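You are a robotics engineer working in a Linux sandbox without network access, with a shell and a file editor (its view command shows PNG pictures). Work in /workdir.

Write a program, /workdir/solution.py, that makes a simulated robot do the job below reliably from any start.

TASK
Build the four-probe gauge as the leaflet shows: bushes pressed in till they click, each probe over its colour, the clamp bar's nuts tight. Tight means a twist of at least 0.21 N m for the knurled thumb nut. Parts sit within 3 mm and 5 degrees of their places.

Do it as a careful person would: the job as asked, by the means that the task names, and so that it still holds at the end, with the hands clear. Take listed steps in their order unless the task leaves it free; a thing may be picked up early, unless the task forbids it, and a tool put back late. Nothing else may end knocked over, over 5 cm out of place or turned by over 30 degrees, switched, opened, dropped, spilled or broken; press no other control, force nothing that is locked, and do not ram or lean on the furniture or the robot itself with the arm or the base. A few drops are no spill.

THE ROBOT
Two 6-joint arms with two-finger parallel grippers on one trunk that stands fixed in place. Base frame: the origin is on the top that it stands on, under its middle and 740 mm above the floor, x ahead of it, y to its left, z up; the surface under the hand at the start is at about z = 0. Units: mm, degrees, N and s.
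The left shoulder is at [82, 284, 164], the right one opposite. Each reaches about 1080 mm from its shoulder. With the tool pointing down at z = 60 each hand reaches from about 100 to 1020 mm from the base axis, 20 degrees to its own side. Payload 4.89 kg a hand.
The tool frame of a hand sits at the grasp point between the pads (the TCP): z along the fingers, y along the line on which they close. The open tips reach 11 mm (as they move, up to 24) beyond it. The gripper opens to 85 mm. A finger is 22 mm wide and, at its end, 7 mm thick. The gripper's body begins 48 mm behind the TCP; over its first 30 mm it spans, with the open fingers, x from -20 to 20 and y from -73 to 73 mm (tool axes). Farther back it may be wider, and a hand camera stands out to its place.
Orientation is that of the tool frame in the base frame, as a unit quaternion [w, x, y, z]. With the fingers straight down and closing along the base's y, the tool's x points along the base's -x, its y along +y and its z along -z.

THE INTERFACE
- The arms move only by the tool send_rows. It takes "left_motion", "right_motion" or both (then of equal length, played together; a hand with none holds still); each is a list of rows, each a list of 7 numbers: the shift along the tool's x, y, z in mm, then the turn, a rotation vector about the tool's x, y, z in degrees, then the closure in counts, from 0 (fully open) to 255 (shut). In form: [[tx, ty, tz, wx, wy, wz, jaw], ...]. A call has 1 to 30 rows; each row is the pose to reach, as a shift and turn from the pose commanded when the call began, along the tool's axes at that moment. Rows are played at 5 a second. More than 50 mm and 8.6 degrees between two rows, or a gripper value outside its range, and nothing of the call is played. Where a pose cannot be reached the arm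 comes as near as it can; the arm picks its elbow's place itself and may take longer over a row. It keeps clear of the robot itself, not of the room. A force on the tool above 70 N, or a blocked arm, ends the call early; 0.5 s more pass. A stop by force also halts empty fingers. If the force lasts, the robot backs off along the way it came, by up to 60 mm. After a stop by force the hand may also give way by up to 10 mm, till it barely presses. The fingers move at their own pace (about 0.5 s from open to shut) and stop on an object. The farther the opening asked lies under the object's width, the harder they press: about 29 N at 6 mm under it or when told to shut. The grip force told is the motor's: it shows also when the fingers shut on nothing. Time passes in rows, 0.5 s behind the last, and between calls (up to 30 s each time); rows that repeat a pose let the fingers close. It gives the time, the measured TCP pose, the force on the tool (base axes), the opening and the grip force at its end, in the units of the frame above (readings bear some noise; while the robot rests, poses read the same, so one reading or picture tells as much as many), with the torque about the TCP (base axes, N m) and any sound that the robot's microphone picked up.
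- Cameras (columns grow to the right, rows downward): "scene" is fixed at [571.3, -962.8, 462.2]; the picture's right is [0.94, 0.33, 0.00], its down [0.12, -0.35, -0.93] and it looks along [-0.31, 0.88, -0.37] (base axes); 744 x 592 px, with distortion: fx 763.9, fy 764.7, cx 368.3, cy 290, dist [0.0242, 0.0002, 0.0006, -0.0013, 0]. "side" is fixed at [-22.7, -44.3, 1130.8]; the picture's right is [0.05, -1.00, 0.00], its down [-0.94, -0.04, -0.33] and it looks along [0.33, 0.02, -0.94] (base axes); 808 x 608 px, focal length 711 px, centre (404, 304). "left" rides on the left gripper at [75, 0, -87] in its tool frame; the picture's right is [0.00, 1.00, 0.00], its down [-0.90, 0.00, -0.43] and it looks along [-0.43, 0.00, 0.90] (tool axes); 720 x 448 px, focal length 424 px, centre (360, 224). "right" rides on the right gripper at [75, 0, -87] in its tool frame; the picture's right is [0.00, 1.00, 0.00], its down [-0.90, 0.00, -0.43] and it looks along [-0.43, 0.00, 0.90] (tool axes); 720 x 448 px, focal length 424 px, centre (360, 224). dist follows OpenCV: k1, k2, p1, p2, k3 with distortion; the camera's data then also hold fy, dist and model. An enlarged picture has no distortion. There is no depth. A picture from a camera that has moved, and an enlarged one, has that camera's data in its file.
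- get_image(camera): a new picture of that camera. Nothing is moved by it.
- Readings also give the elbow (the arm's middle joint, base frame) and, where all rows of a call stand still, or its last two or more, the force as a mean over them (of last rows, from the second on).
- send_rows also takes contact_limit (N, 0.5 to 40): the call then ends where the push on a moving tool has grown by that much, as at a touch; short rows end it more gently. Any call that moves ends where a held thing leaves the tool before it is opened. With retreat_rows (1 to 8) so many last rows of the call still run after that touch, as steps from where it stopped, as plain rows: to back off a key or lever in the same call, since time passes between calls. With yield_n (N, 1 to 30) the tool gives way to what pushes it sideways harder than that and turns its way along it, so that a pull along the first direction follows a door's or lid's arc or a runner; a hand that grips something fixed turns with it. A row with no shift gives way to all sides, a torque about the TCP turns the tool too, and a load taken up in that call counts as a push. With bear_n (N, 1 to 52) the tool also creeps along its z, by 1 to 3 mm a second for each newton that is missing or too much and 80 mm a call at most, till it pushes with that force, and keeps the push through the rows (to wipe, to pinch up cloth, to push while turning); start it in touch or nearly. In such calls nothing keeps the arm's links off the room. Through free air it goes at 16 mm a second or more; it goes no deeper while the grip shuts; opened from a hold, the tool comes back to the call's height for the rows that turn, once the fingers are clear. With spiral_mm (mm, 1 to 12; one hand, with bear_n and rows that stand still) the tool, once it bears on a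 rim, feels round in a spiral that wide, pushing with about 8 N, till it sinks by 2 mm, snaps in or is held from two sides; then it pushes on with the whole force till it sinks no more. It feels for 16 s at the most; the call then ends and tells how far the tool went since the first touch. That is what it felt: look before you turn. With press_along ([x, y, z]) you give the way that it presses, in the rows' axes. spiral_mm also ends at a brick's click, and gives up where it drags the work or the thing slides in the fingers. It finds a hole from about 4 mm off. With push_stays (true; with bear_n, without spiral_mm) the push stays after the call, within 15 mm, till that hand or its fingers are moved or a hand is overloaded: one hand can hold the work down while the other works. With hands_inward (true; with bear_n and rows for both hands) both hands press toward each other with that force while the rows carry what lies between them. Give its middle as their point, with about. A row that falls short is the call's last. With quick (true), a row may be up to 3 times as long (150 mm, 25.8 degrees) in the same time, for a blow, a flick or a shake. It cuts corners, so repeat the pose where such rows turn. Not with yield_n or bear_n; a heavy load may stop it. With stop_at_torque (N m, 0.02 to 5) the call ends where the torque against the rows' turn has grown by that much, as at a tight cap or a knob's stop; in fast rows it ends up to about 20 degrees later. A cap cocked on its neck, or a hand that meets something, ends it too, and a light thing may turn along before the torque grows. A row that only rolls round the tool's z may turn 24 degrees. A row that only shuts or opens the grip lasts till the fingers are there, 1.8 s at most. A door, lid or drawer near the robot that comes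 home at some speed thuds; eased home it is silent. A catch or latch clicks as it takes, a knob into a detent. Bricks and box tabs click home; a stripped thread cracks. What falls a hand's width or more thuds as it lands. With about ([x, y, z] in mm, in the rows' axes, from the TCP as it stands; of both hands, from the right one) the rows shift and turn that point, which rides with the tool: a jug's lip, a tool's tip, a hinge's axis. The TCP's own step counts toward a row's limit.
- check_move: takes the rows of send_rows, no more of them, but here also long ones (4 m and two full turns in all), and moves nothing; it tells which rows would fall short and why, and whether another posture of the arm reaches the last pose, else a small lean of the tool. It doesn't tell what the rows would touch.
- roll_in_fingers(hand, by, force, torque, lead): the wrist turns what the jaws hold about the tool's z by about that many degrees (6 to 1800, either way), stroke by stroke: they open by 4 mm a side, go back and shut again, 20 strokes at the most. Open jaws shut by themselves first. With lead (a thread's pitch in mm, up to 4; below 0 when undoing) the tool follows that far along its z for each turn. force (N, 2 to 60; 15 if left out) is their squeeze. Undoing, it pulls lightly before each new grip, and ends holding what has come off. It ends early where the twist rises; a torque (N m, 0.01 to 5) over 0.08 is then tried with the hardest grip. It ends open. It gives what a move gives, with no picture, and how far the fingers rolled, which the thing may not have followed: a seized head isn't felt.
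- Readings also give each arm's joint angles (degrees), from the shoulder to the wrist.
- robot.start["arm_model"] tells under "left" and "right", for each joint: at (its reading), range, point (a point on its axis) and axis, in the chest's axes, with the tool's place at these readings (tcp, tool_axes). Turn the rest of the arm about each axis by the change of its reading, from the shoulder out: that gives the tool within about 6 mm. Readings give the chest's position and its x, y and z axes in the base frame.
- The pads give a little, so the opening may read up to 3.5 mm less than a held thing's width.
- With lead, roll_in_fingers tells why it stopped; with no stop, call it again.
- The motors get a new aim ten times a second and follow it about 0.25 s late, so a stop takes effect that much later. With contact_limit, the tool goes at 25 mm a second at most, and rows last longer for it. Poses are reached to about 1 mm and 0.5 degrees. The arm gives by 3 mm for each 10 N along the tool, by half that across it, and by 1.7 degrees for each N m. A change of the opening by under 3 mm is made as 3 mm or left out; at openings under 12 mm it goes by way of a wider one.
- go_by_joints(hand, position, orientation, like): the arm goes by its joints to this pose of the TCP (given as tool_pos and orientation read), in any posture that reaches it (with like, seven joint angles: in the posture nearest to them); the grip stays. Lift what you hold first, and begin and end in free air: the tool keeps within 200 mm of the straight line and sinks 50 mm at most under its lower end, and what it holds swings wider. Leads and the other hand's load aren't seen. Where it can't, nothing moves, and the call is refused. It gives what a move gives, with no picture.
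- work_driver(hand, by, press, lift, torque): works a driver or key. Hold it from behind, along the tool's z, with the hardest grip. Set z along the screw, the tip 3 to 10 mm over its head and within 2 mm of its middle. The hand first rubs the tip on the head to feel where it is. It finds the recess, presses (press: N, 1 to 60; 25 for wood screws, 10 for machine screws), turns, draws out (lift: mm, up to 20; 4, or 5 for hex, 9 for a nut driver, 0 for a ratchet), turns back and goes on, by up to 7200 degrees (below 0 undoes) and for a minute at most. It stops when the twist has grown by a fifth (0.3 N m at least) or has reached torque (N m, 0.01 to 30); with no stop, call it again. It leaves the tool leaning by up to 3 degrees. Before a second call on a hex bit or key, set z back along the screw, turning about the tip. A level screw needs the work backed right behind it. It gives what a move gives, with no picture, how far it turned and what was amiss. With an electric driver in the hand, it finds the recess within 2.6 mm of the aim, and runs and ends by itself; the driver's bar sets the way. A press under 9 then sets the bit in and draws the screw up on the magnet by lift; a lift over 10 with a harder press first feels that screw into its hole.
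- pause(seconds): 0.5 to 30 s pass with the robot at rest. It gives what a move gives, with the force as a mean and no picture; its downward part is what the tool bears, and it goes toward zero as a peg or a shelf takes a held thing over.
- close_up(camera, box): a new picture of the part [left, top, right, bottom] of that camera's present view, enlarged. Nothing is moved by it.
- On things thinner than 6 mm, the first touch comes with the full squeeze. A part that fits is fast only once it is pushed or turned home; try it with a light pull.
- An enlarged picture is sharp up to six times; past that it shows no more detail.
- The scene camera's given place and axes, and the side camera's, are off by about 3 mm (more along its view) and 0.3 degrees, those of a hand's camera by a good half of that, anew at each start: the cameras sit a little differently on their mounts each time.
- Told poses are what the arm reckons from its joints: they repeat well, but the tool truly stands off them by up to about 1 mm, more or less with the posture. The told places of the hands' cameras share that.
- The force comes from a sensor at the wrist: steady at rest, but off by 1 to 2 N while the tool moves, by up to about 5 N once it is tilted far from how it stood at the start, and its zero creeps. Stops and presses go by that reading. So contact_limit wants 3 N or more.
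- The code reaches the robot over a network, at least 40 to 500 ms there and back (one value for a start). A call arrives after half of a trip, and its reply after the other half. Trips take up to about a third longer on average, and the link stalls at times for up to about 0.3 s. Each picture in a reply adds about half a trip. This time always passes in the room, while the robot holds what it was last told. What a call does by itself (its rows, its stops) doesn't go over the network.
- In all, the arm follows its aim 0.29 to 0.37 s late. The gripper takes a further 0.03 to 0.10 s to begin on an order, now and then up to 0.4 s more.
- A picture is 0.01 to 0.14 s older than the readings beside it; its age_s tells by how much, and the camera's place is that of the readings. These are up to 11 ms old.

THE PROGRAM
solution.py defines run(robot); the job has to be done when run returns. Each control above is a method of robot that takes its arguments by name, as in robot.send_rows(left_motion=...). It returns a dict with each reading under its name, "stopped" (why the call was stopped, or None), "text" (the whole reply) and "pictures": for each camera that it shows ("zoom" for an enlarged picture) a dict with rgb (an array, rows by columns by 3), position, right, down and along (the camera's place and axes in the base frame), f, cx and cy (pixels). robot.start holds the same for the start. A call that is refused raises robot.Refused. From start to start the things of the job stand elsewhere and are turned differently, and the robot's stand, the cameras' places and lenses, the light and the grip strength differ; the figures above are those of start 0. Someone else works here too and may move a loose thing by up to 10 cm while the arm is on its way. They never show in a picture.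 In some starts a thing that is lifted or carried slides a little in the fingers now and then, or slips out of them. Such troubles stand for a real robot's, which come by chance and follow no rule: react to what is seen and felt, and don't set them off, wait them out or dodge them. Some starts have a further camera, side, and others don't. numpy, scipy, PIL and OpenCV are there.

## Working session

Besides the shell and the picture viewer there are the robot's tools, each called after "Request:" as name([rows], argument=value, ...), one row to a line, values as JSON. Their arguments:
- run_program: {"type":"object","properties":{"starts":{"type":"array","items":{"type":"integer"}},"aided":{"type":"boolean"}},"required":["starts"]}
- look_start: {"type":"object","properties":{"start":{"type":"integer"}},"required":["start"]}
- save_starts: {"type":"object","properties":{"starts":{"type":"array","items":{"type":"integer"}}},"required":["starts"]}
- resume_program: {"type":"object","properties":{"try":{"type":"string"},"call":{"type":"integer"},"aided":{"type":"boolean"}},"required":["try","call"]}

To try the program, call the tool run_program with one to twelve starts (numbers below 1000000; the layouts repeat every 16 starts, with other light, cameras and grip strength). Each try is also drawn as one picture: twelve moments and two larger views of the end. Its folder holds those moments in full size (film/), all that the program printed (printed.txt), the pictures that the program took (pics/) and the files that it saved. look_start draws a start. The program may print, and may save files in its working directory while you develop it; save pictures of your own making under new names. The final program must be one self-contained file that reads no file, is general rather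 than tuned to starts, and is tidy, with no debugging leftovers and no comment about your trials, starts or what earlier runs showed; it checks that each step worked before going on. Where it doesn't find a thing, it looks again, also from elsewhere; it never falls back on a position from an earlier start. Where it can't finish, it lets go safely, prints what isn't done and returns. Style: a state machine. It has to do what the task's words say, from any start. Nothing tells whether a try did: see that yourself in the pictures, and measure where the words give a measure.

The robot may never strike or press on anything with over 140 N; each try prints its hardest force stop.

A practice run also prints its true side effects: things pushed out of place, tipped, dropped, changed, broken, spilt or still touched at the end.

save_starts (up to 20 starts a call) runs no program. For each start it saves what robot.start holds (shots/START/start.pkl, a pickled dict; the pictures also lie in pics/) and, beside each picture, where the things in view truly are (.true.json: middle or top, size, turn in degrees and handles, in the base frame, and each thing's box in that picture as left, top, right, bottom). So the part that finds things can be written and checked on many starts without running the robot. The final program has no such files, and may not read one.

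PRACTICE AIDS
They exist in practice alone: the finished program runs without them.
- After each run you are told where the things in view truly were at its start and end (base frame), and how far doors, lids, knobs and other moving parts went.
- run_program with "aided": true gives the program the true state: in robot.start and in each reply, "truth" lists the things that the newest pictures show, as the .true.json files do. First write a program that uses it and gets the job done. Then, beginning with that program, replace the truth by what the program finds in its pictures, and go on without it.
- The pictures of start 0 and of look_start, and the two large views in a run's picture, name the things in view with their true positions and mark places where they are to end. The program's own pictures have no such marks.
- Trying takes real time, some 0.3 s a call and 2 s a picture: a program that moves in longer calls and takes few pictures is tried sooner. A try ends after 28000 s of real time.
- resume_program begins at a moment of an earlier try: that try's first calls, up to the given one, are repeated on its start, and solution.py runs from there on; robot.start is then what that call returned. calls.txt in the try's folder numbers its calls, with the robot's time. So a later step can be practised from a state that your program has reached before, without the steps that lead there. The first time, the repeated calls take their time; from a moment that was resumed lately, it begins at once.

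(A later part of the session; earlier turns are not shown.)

```bash
cd /workdir && cat src/c_models.py src/f_plan.py
```

```text
# --------------------------------------------------------------------------------------------
# Models of the things
# --------------------------------------------------------------------------------------------

BASE_TOP, BEAM_TOP, POST_TOP, STUD_TOP = 12.0, 72.0, 112.0, 134.0
HOLES, STUDS = (-60.0, -20.0, 20.0, 60.0), (-102.0, 102.0)
BOARD_TOP, BUSH_TOP, THREAD_PITCH = 8.0, 81.0, 1.25
PROBE_LENGTHS = {"red": 62.0, "yellow": 80.0, "green": 68.0, "blue": 74.0}


def lathe(x, y, *rings):
    """Points on rings, each given as (radius, z), round an upright axis."""
    return np.vstack([circle(x, y, radius, z)[1:] for radius, z in rings])


def segment(a, b):
    return np.linspace(a, b, int(np.linalg.norm(np.subtract(b, a)) / 4) + 2)


def sides(x0, x1, y0, y1, z, corner=4.0):
    """The four sides of a level rectangle, without its corners."""
    return ([segment((x0 + corner, y, z), (x1 - corner, y, z)) for y in (y0, y1)]
            + [segment((x, y0 + corner, z), (x, y1 - corner, z)) for x in (x0, x1)])


def slab(half_x, half_y, z0, z1, corner):
    """Points that span a level slab with rounded corners."""
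    return np.vstack([lathe(sx * (half_x - corner), sy * (half_y - corner), (corner, z0), (corner, z1))
                      for sx in (-1, 1) for sy in (-1, 1)])


class Shape:
    """What a thing is made of and what shows of it, in its own frame.

    bodies are (colour, points): convex pieces whose outlines show. edges are lines that show.
    marks are (colour, z, rectangles with weights): a coarse top view by which to find the thing.
    """

    def __init__(self, name, solids, bodies=(), edges=(), marks=()):
        self.name, self.kind = name, name.split()[-1]
        self.solids, self.bodies, self.edges, self.marks = solids, bodies, edges, marks

    def skin(self):
        return np.vstack([solid.skin() for solid in self.solids])


class Part(Shape):
    """A small turned part. Its z runs from the tip to the head, its origin is mid-head.

    sections are (radius, z0, z1), the head first; a bore shows as a ring on an end face.
    """

    def __init__(self, name, colour, sections, bodies, bores=()):
        super().__init__(name, [post(0, 0, *section) for section in sections], bodies,
                         [circle(0, 0, radius, z) for radius, z in bores])
        self.colour, self.sections = colour, sections
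        self.tip, self.top = sections[-1][1], sections[0][2]


def probe_shape(colour):
    tip = 9 - PROBE_LENGTHS[colour]
    return Part(f"{colour} probe", colour, [(9, -9, 9), (4, tip, -9)],
                [(colour, lathe(0, 0, (8.2, -9), (9, -8.2), (9, 8), (8, 9))),
                 (None, lathe(0, 0, (1.5, tip), (4, tip + 6), (4, -9)))])


BUSH = Part("bush", "brass", [(11, -4.5, 4.5), (7, -20.5, -4.5)],
            [("brass", lathe(0, 0, (11, -4.5), (11, 3.9), (10.4, 4.5))),
             ("brass", lathe(0, 0, (6, -20.5), (7, -19.5), (7, -4.5)))])
NUT = Part("nut", "black", [(14, -5.5, 5.5), (9, -9.5, -5.5)],
           [("black", lathe(0, 0, (13.5, -5.5), (13.9, -5.1), (13.9, 5.1), (13.5, 5.5))),
            ("black", lathe(0, 0, (9, -9.5), (9, -5.5)))],
           bores=[(4.3, -9.5), (4.3, 5.5)])
PROBES = {colour: probe_shape(colour) for colour in PROBE_LENGTHS}

BAR = Shape("clamp bar", [block(-116, 116, -13, 13, 0, 8, "red"), block(-25, 25, -10, 10, 8, 34)],
            [("red", slab(116, 13, 0, 8, 4)), (None, slab(24.5, 9.8, 9, 33.6, 2))],
            [circle(x, 0, 4.6, z) for x in STUDS for z in (0, 8)])

FRAME = Shape(
    "frame",
    [block(-125, 125, -45, 45, 0, BASE_TOP), block(-117, 117, -22, 22, 50, BEAM_TOP)]
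    + [block(x - 11, x + 11, -18, 18, BASE_TOP, 50) for x in (-100, 100)]
    + [post(x, 0, 8, BEAM_TOP, POST_TOP) for x in STUDS] + [post(x, 0, 4, POST_TOP, STUD_TOP) for x in STUDS],
    [("base", slab(125, 45, 0, BASE_TOP, 6))]
    + [(None, lathe(x, 0, (8, BEAM_TOP), (8, POST_TOP))) for x in STUDS]
    + [(None, lathe(x, 0, (4, POST_TOP), (4, STUD_TOP - 1), (3, STUD_TOP))) for x in STUDS],
    sides(-117, 117, -22, 22, BEAM_TOP) + sides(-117, 117, -22, 22, 50)
    + [circle(x, 0, 8.3, BEAM_TOP) for x in HOLES],
    [("base", BASE_TOP, [(-1, -140, 140, -60, 60), (1, -125, 125, -45, 45),
                         (2, -125, 125, -45, -20), (2, -125, 125, 20, 45)])])

BUSH_BOARD = Shape(
    "bush board",
    [block(-105, 105, -90, 90, 0, BOARD_TOP), block(-92, 92, 29, 61, BOARD_TOP, 34),
     block(-92, 92, -56, -24, BOARD_TOP, 22)],
    [("board", slab(105, 90, 0, BOARD_TOP, 8))],
    sides(-92, 92, 29, 61, 34) + sides(-92, 92, -56, -24, 22)
    + [circle(x, 45, 4.8, 34, 12) for x in (-72, -24, 24, 72)]
    + [circle(x, -40, 7.5, 22, 16) for x in (-72, -24, 24, 72)],
    [("board", BOARD_TOP, [(-0.3, -120, 120, -105, 105), (0.6, -105, 105, -90, 90)]),
     ("dark", 34, [(-1, -102, 102, 14, 76), (3, -92, 92, 29, 61)]),
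     ("dark", 22, [(-1, -102, 102, -71, -9), (3, -92, 92, -56, -24)])])

BAR_BOARD = Shape(
    "bar board",
    [block(-125, 125, -90, 90, 0, BOARD_TOP)] + [block(x - 6, x + 6, 15, 75, BOARD_TOP, 20) for x in (-70, 70)],
    [("board", slab(125, 90, 0, BOARD_TOP, 8))],
    sides(-76, -64, 15, 75, 20, 1) + sides(64, 76, 15, 75, 20, 1),
    [("board", BOARD_TOP, [(-1, -140, 140, -105, 105), (2, -125, 125, -90, 90)]),
     ("dark", 20, [(8, -76, -64, 15, 75), (8, 64, 76, 15, 75), (-2, -85, 85, -90, 0)])])

LEAFLET_FACE = shift(0, -96, 2.5) @ turn(X, 62)
LEAFLET = Shape(
    "leaflet",
    [block(-210, 210, 0, 300, -120, 2).moved(LEAFLET_FACE)], [],
    [carry(LEAFLET_FACE, edge) for edge in sides(-210, 210, 0, 300, 2)],
    [("line", 3, [(-1, -250, 250, -116, -92), (3, -210, 210, -100, -92)]),
     ("line", 50, [(-0.15, -250, 250, -90, -40), (0.3, -210, 210, -90, -40)]),
     ("base", 42, [(-0.3, 40, 240, -105, -45), (1.0, 65, 200, -88, -62)])])


class Thing:
    """A shape at a pose."""

    def __init__(self, shape, pose):
        self.shape, self.pose = shape, pose

    @property
    def at(self):
        return self.pose[:3, 3]

    @property
    def axis(self):
        return self.pose[:3, 2]

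    @property
    def solids(self):
        return [solid.moved(self.pose) for solid in self.shape.solids]

    @property
    def skin(self):
        return carry(self.pose, self.shape.skin)

    def moved(self, pose):
        return Thing(self.shape, pose @ self.pose)

    def on_table(self):
        return self.moved(shift(0, 0, -self.at[2]))


def solids_of(things):
    return [solid for thing in things for solid in thing.solids]


# --------------------------------------------------------------------------------------------
# Planning looks, grasps and placements
# --------------------------------------------------------------------------------------------

RELEASE = 7.0  # How much wider than a part the fingers open to let it go.
HOVER = 45.0
ASKEW = 9.0  # The awkwardness of a pinch that does not meet a part squarely.
# The tilts in which each kind of part may be put down, with their awkwardness.
RESTS = {"bush": ((84, 0), (100, 0.5), (114, 1), (0, 5), (55, 6), (180, 9)),
         "probe": ((84, 0), (100, 0.5), (114, 1), (55, 9)),
         "nut": ((0, 0), (20, 0.5), (90, 4), (180, 9)),
         "bar": ((0, 0), (93, 9))}


class Slot:
    """A place in the frame for one part.

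    The part rests at seat. It enters stroke above that, and may be let go up to drop above it.
    It goes in when it is off by no more than slack. The hand that brings it may lean by up to
    lean and reach below the part's origin by up to overhang. From its seat the part is pressed
    or screwed down by travel, of which it has gone sunk.
    """

    def __init__(self, shape, x, z, stroke, drop, slack, lean, overhang, travel=0.0):
        self.shape, self.seat, self.travel, self.sunk = shape, shift(x, 0, z), travel, 0.0
        self.stroke, self.drop, self.slack, self.lean, self.overhang = stroke, drop, slack, lean, overhang
        self.tried = self.filled = self.jammed = self.done = False
        self.setbacks = 0

    @property
    def name(self):
        return f"{self.shape.name} at {self.seat[0, 3]:+.0f} mm"


def slots_for(colours):
    """The leaflet's steps, in their order."""
    return ([Slot(BUSH, x, BEAM_TOP + 5.7, 14.8, 8, 1.5, 66, 12, 1.2) for x in HOLES]
            + [Slot(PROBES[colour], x, BUSH_TOP + 9, PROBE_LENGTHS[colour] - 18, 10, 2.2, 66, 17)
               for x, colour in zip(HOLES, colours)]
            + [Slot(BAR, 0, POST_TOP, STUD_TOP - POST_TOP, 0, 1.2, 15, np.inf)]
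            + [Slot(NUT, x, STUD_TOP + 3, 6.5, 0, 1.2, 35, 14, 7.5) for x in STUDS])


def squeeze_cost(gap, ample):
    return (np.maximum(ample - gap, 0) / 1.5) ** 2


def swing_cost(arm, poses):
    return np.nan_to_num(np.abs(arm.solve(poses) - arm.angles).max(-1), nan=1e6) / 180


def pinches(part):
    """Ways to pinch a part: line of closing, points that the pads must cover, width, awkwardness."""
    shape, axis = part.shape, part.axis
    if shape is BAR:
        for sign in (-1, 1):
            yield sign * part.pose[:3, 0], carry(part.pose, [(0, -5, 21), (0, 5, 21)]), 50.0, 0
            yield sign * part.pose[:3, 1], carry(part.pose, [(-5, 0, 21), (5, 0, 21)]), 22.0, 2
        return
    level = pointing(part.at, axis, np.cross(Z, axis) if abs(axis[2]) < 0.999 else None)
    for index, (radius, low, high) in enumerate(shape.sections[:1 if shape is NUT else 2]):
        span = np.array([0.3, 0.7]) * min(high - low, 16) + 1.5 * index
        spots = part.at + np.outer(high - span, axis)
        for roll in range(0, 360, 12):
            yield (level @ turn(Z, roll))[:3, 1], spots, 2.0 * radius, 2.5 * index
    if abs(axis[2]) < 0.45:
        ends = part.at + np.outer((shape.tip, shape.top), axis)
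        for across in (axis, -axis, unit(axis * (1, 1, 0)), -unit(axis * (1, 1, 0))):
            yield across, ends, np.ptp(part.skin @ across), 2.0
        for sign, roll in itertools.product((-1, 1), range(0, 360, 45) if shape.kind == "probe" else ()):
            rim = carry(level @ turn(Z, roll), [(5.5, 0, -9), (5.5, 0, 9)])
            if rim[:, 2].mean() > part.at[2] - 1:
                yield sign * axis, rim, 18.0, 2.5
    if shape.kind != "probe" and abs(axis[2]) < 0.9:
        for across in map(heading, range(0, 360, 12)):
            reach = (part.skin - part.skin.mean(0)) @ across
            middle = part.skin.mean(0) + (reach.min() + reach.max()) / 2 * across
            yield across, middle + np.outer((-4, 4), np.cross(Z, across)), np.ptp(reach), ASKEW


def fit_fingers(tool, spots, width, part, fixed, loose, overhang):
    """Where on the pads a part is best taken, and from what opening: cost, pose and opening."""
    offsets = np.array([(x, 0, depth - tip_reach(width)) for x in (-8, -5, -2, 0, 2, 5, 8) for depth in range(2, 13)])
    poses = np.repeat(tool[None], len(offsets), 0)
    poses[:, :3, 3] = carry(tool, offsets)
    on_pad = carry(inverse(tool), spots) - offsets[:, None]
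    cover = np.minimum(PAD_HALF_WIDTH - np.abs(on_pad[..., 0]), tip_reach(width) - on_pad[..., 2]).min(1)
    shut = carry(poses, finger_points(width))
    # The pads give in the grip, and the tips come forward as the fingers close.
    floor_gap = clearance(fixed, carry(poses, finger_points(width - 4)), enough=4)
    usable = (cover > (0.8 if width > 30 else -1.2)) & (floor_gap > 0.9) & (clearance(loose, shut, enough=4) > 0)
    spare = overhang + ((shut - part.at) @ part.axis).min(1)
    usable &= (clearance(part.solids, shut, enough=4) > -0.4) & (spare > 0)
    if not usable.any():
        return None
    poses, on_pad, options = poses[usable], on_pad[usable].mean(1), []
    base = (0.45 * np.maximum(4.5 - cover[usable], 0) + 0.4 * np.maximum(2 - floor_gap[usable], 0)
            + 0.15 * np.maximum(4 - spare[usable], 0) + 0.02 * np.abs(on_pad[:, 0]) + 0.02 * (tip_reach(width) - on_pad[:, 2]))
    for side in (2.5, 4.0, 6.5):
        if width + 2 * side <= FULL_OPENING:
            fingers = carry(poses, finger_points(width + 2 * side))
            # A hand is stopped by touch on its way down, so gaps below count less than those beside it.
            gap = np.minimum.reduce([clearance(fixed + loose, fingers + 4 * Z, enough=6),
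                                     clearance(loose, fingers, enough=6) + 2,
                                     clearance(part.solids, fingers + 3 * Z, enough=6), np.full(len(poses), side)])
            costs = np.where((gap > 0.3) & (clearance(fixed + part.solids, fingers, enough=4) > 0.6),
                             base + squeeze_cost(gap, 5), np.inf)
            options.append((costs.min(), poses[costs.argmin()], width + 2 * side))
    best = min(options, key=lambda option: option[0], default=None)
    return best if best and np.isfinite(best[0]) else None


def resting(load, width):
    """The tool's pose that sets a held part down on the table at the origin, and its awkwardness."""
    best, least = (None, np.inf), np.inf
    points, radii = hand_cover(width + RELEASE, load)
    for tilt, awkward in RESTS[load.shape.kind]:
        tools = np.array([turn(Y, tilt) @ turn(Z, roll) for roll in range(0, 360, 5)]) @ inverse(load.pose)
        tool = tools[tools[:, 2, 2].argmin()]
        low = carry(tool, load.skin)[:, 2].min()
        height = max(0.8 - low, (np.where(radii > 0, HAND_GAP + 1, 0.8) + radii - carry(tool, points)[:, 2]).max())
        steep = angle_between(tool[:3, 2], -Z)
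        cost = awkward + (steep / 45) ** 2 + (height + low) / 3
        if height + low < 5 and steep < 62 and cost < least:
            best, least = (lifted(tool, height), awkward), cost
    return best


class Planner:
    """Chooses poses that the arms can take without touching anything they should not."""

    def __init__(self, body, bench):
        self.body, self.bench = body, bench

    def viewpoints(self, arm, points, solids, count, distance=0.0):
        """Poses at the travelling level from which a hand sees the points from different sides."""
        target, opening = points.mean(0), arm.opening if arm.load else FULL_OPENING
        poses = np.array([turn(Z, yaw) @ FINGERS_DOWN @ turn(Y, pitch)
                          for yaw in np.arange(0, 360, 20) + self.body.chance.uniform(0, 20) for pitch in (-12, 3, 18)])
        cameras = poses @ arm.mount
        heights = raised(poses, opening, arm.load)[:, 2, 3] + cameras[:, 2, 3] + 1
        ways = cameras[:, :3, 2]
        eyes = target - ways * np.maximum((heights - target[2]) / -ways[:, 2], distance)[:, None]
        poses[:, :3, 3] = eyes - cameras[:, :3, 3]
        merit = np.array([1 - hidden(solids, eye, points, -0.6).mean() for eye in eyes]) * 2
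        merit[self.body.leeway(arm, poses, opening, solids) < 3] = -np.inf
        merit -= 0.4 * swing_cost(arm, poses)
        chosen, apart = [], np.full(len(poses), 48.0)
        while len(chosen) < count and np.isfinite(merit.max()):
            best = np.argmax(merit + apart / 30)
            chosen.append(best)
            apart, merit[best] = np.minimum(apart, angle_between(ways, ways[best])), -np.inf
        rolls = arm.solve(poses[chosen])[:, 5]
        order = np.argsort(rolls * (1 if chosen and arm.angles[5] < rolls.mean() else -1))
        return poses[chosen][order]

    def grasp(self, part, slots, unrest):
        """The best way to take a part: to put it in a slot if that can be, else to lay it out better.

        unrest shuffles the choice, so that a grasp that has failed is not just tried again.
        """
        body, shape, solids = self.body, part.shape, self.bench.solids(part)
        near = [solid for solid in solids if solid.distance(part.at) < 130]
        loose = solids_of(other for other in self.bench.loose if other is not part)
        fixed = [TABLE] + [solid for solid in self.bench.fixed_solids() if solid.distance(part.at) < 130]
        ways = []
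        for across, spots, width, awkward in pinches(part):
            aside = abs(90 - angle_between(across, Z))
            for pitch in range(-60, 61, 10) if aside < (50 if shape is BAR else 30) else ():
                tool = pointing(spots.mean(0), across[2] * across - Z, across) @ turn(Y, pitch)
                lean = angle_between(tool[:3, 2], -part.axis)
                cost = awkward + (aside / 15) ** 2 + (pitch / 50) ** 2
                if not awkward and lean <= slots[0].lean:
                    blind = lean > 22 and tool[:3, 0] @ part.axis > 0 and shape is not BUSH
                    ways.append((cost + (lean / 40) ** 2 + 3 * blind, tool, spots, width, awkward, True))
                ways.append((cost + 5, tool, spots, width, awkward, False))
        options = []
        for rank, arm in enumerate(body.nearest_first(part.at) if ways else ()):
            tools = np.array([tool @ shift(0, 0, 5 - tip_reach(width)) for _, tool, _, width, *_ in ways])
            for way, leeway in zip(ways, body.leeway(arm, tools, 30, near)):
                if leeway > -6:
                    options.append((way[0] + 0.7 * rank + unrest * body.chance.random(), arm) + way[1:])
        best = None
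        for cost, arm, tool, spots, width, awkward, direct in sorted(options, key=lambda option: option[0]):
            if best and cost > best.cost:
                break
            fingers = fit_fingers(tool, spots, width, part, fixed, loose, slots[0].overhang if direct else np.inf)
            if not fingers or best and cost + fingers[0] > best.cost:
                continue
            extra, pose, opening = fingers
            across = pose[:3, 1]
            hover = shift(*HOVER * unit(Z - across[2] * across)) @ pose
            load = self.as_held(part, pose)
            leeway = min(body.access(arm, np.array([pose, hover]), opening, solids, load))
            cost += extra + max(6 - leeway, 0) / 6
            if leeway < 0 or best and cost > best.cost:
                continue
            if not direct:
                cost += resting(load, width)[1]
            if not np.isfinite(cost) or best and cost > best.cost:
                continue
            goal = self.placement(arm, load, width, slots, solids, 0.7) if direct else self.lay_out(arm, load, width, solids)
            if goal is not None:
                best = SimpleNamespace(cost=cost, arm=arm, pose=pose, hover=hover, opening=opening, width=width,
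                                       narrowest=15.0 if awkward == ASKEW else width, load=load, direct=direct)
        return best

    @staticmethod
    def as_held(part, tool):
        """The part in the tool's frame, squared up by the pads; a turned part gets the tool's y."""
        load = part.moved(inverse(tool))
        if part.shape is not BAR and abs(load.axis[1]) < 0.5:
            load.pose = pointing(load.at, load.axis * (1, 0, 1), Y)
        return load

    def placement(self, arm, load, width, slots, solids, reserve=0.0):
        """The slot and the turn of the hand in which a held part goes in with the most room."""
        best = None
        for slot in slots:
            yaws = (0, 180) if slot.shape is BAR else range(0, 360, 10)
            seats = np.array([slot.seat @ turn(Z, yaw) for yaw in yaws])
            tools = self.bench.frame.pose @ seats @ inverse(load.pose)
            fingers = carry(tools, np.vstack([finger_points(width), finger_points(width + RELEASE)]))
            drops = np.arange(slot.drop + 5.0)
            gaps = np.array([clearance(solids, fingers + drop * Z, enough=6) - reserve for drop in drops])
            first = np.argmax(gaps >= 1.5, 0)
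            usable = (gaps.max(0) >= 1.5) & (first <= slot.drop)
            if not usable.any():
                continue
            seats, first, gaps = seats[usable], first[usable], gaps[:, usable]
            tools = lifted(tools[usable], drops[first])
            leeway = self.body.access(arm, tools, width + RELEASE, solids, load) - 2 * reserve
            costs = (squeeze_cost(gaps[first + 4, np.arange(len(first))], 5) + 0.1 * first
                     + np.maximum(8 - leeway, 0) / 4 + swing_cost(arm, tools))
            k = np.argmin(np.where(leeway >= 0, costs, np.inf))
            if leeway[k] >= 0 and not (best and best.cost <= costs[k]):
                best = SimpleNamespace(cost=costs[k], slot=slot, seat=seats[k], drop=drops[first[k]])
        return best

    def lay_out(self, arm, load, width, solids, unrest=0.0):
        """A pose in which to put a held part down on the free table, where it is easy to take."""
        body, tool = self.body, resting(load, width)[0]
        if tool is None:
            return None
        spots = np.array([(x, y, 10.0) for x in range(150, 526, 25) for y in range(-230, 396, 25)])
        robot = TRUNK + [post(*each.shoulder[:2], 120, 0, 200) for each in body.arms]
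        room = clearance(solids + robot, spots[:, None], enough=110)
        # Under the shelf the arms have little room, and at the left edge a part that rolls is lost.
        costs = (np.linalg.norm(spots - arm.pose[:3, 3], axis=1) / 500 + np.maximum(70 - room, 0) / 10
                 + (110 - room) / 50 + np.maximum(spots[:, :2] - (450, 240), 0).sum(1) / 30
                 + np.maximum(-arm.side * spots[:, 1] - 20, 0) / 30 + unrest * body.chance.random(len(spots)))
        places = np.array([standing(x, y, yaw) for x, y, _ in spots[np.argsort(costs)[:40]] for yaw in range(0, 360, 30)])
        # A part is laid on its side so that a hand can next come at it aslant from its head's end.
        again = np.array([places @ shift(0, 0, 12) @ turn(Y, slant) @ FINGERS_DOWN @ shift(0, 0, -15)
                          for slant in ((25, 45) if load.moved(tool).axis[2] < 0.9 else (0, 0))])
        leeway = np.minimum(body.access(arm, places @ tool, width + RELEASE, solids, load),
                            clearance(solids + robot, carry(places @ tool, load.skin)) - 8)
        costs = (np.repeat(np.sort(costs)[:40], 12) + np.maximum(10 - leeway, 0) / 5
                 + 0.5 * swing_cost(arm, places @ tool) + 2 * (body.access(arm, again, 40, solids) < 3).sum(0)
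                 + 0.7 * (body.access(body.other(arm), again[1], 40, solids) < 3))
        best = np.argmin(np.where(leeway >= 0, costs, np.inf))
        return places[best] @ tool if leeway[best] >= 0 else None

    def upright(self, tips, opening, solids, sweep=0):
        """An arm and its pose with the finger tips straight over a point and room to roll by sweep."""
        yaws = np.arange(0, 360, 10)
        poses = np.array([shift(*tips + tip_reach(opening) * Z) @ turn(Z, yaw) @ FINGERS_DOWN for yaw in yaws])
        gaps = clearance(solids, carry(lifted(poses, 4), finger_points(opening)), enough=8)
        options = []
        for arm in self.body.arms:
            leeway = np.minimum(self.body.access(arm, poses, opening, solids), gaps - 2)
            leeway = np.min([np.roll(leeway, k) for k in range(-sweep // 10, sweep // 10 + 1)], 0)
            away = gap_between(arm.pose, self.body.parking(arm))[0] < 10
            costs = np.where(leeway >= 0, np.maximum(6 - leeway, 0) / 3 + swing_cost(arm, poses) + 3 * away, np.inf)
            options.append((costs.min(), arm, poses[costs.argmin()]))
        cost, arm, pose = min(options, key=lambda option: option[0])
        if not np.isfinite(cost):
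            raise Trouble("no hand can come straight over the place")
        return arm, pose
```

```bash
cd /workdir && grep -n "does not go in" runs/025_start100/log.txt | head; grep -n "STATE" runs/025_start100/log.txt | head -60
```

```text
79:[ 141   450s] TROUBLE the bush at -60 mm does not go in
1:[   0     0s] STATE withdraw None
2:[   2     4s] STATE survey None
3:[  28    52s] STATE calibrate None
11:[  48   123s] STATE list_parts None
29:[  48   192s] STATE choose None
30:[  48   192s] STATE examine bush at -60 mm
35:[  54   223s] STATE pick bush at -60 mm
40:[  62   263s] STATE lay_out bush at -60 mm
42:[  70   288s] STATE examine bush at -60 mm
44:[  76   300s] STATE pick bush at -60 mm
49:[  83   315s] STATE insert bush at -60 mm
80:[ 141   450s] STATE recover bush at -60 mm
83:[ 146   468s] STATE lay_out bush at -60 mm
85:[ 152   489s] STATE examine bush at -60 mm
88:[ 159   510s] STATE pick bush at -60 mm
93:[ 166   532s] STATE insert bush at -60 mm
99:[ 178   565s] STATE confirm bush at +60 mm
102:[ 180   567s] STATE press bush at +60 mm
104:[ 185   583s] STATE choose bush at +60 mm
105:[ 185   583s] STATE examine bush at -60 mm
114:[ 192   609s] STATE pick bush at -60 mm
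119:[ 200   642s] STATE insert bush at -60 mm
128:[ 218   688s] STATE confirm bush at -20 mm
131:[ 220   691s] STATE press bush at -20 mm
133:[ 225   710s] STATE choose bush at -20 mm
134:[ 225   710s] STATE examine bush at -60 mm
138:[ 231   726s] STATE pick bush at -60 mm
144:[ 238   749s] STATE recover bush at -60 mm
146:[ 239   754s] STATE survey bush at -60 mm
151:[ 264   794s] STATE list_parts bush at -60 mm
166:[ 264   808s] STATE choose bush at -60 mm
167:[ 264   808s] STATE examine bush at -60 mm
171:[ 271   838s] STATE pick bush at -60 mm
176:[ 279   860s] STATE insert bush at -60 mm
182:[ 291   890s] STATE confirm bush at -60 mm
185:[ 293   893s] STATE press bush at -60 mm
187:[ 298   909s] STATE choose bush at -60 mm
188:[ 298   909s] STATE examine bush at +20 mm
196:[ 304   924s] STATE pick bush at +20 mm
201:[ 312   957s] STATE insert bush at +20 mm
207:[ 324   984s] STATE confirm bush at +20 mm
210:[ 326   986s] STATE press bush at +20 mm
212:[ 331  1003s] STATE choose bush at +20 mm
213:[ 331  1003s] STATE examine yellow probe at +20 mm
222:[ 337  1026s] STATE pick yellow probe at +20 mm
227:[ 344  1057s] STATE insert yellow probe at +20 mm
235:[ 362  1147s] STATE confirm yellow probe at +20 mm
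238:[ 364  1151s] STATE choose yellow probe at +20 mm
239:[ 364  1151s] STATE examine blue probe at -60 mm
243:[ 370  1181s] STATE pick blue probe at -60 mm
248:[ 378  1234s] STATE insert blue probe at -60 mm
255:[ 395  1314s] STATE confirm blue probe at -60 mm
258:[ 397  1319s] STATE choose blue probe at -60 mm
259:[ 397  1319s] STATE examine green probe at -20 mm
264:[ 403  1345s] STATE pick green probe at -20 mm
269:[ 410  1383s] STATE lay_out green probe at -20 mm
272:[ 413  1397s] STATE recover green probe at -20 mm
274:[ 414  1403s] STATE survey green probe at -20 mm
279:[ 439  1456s] STATE list_parts green probe at -20 mm
286:[ 439  1473s] STATE choose green probe at -20 mm
```

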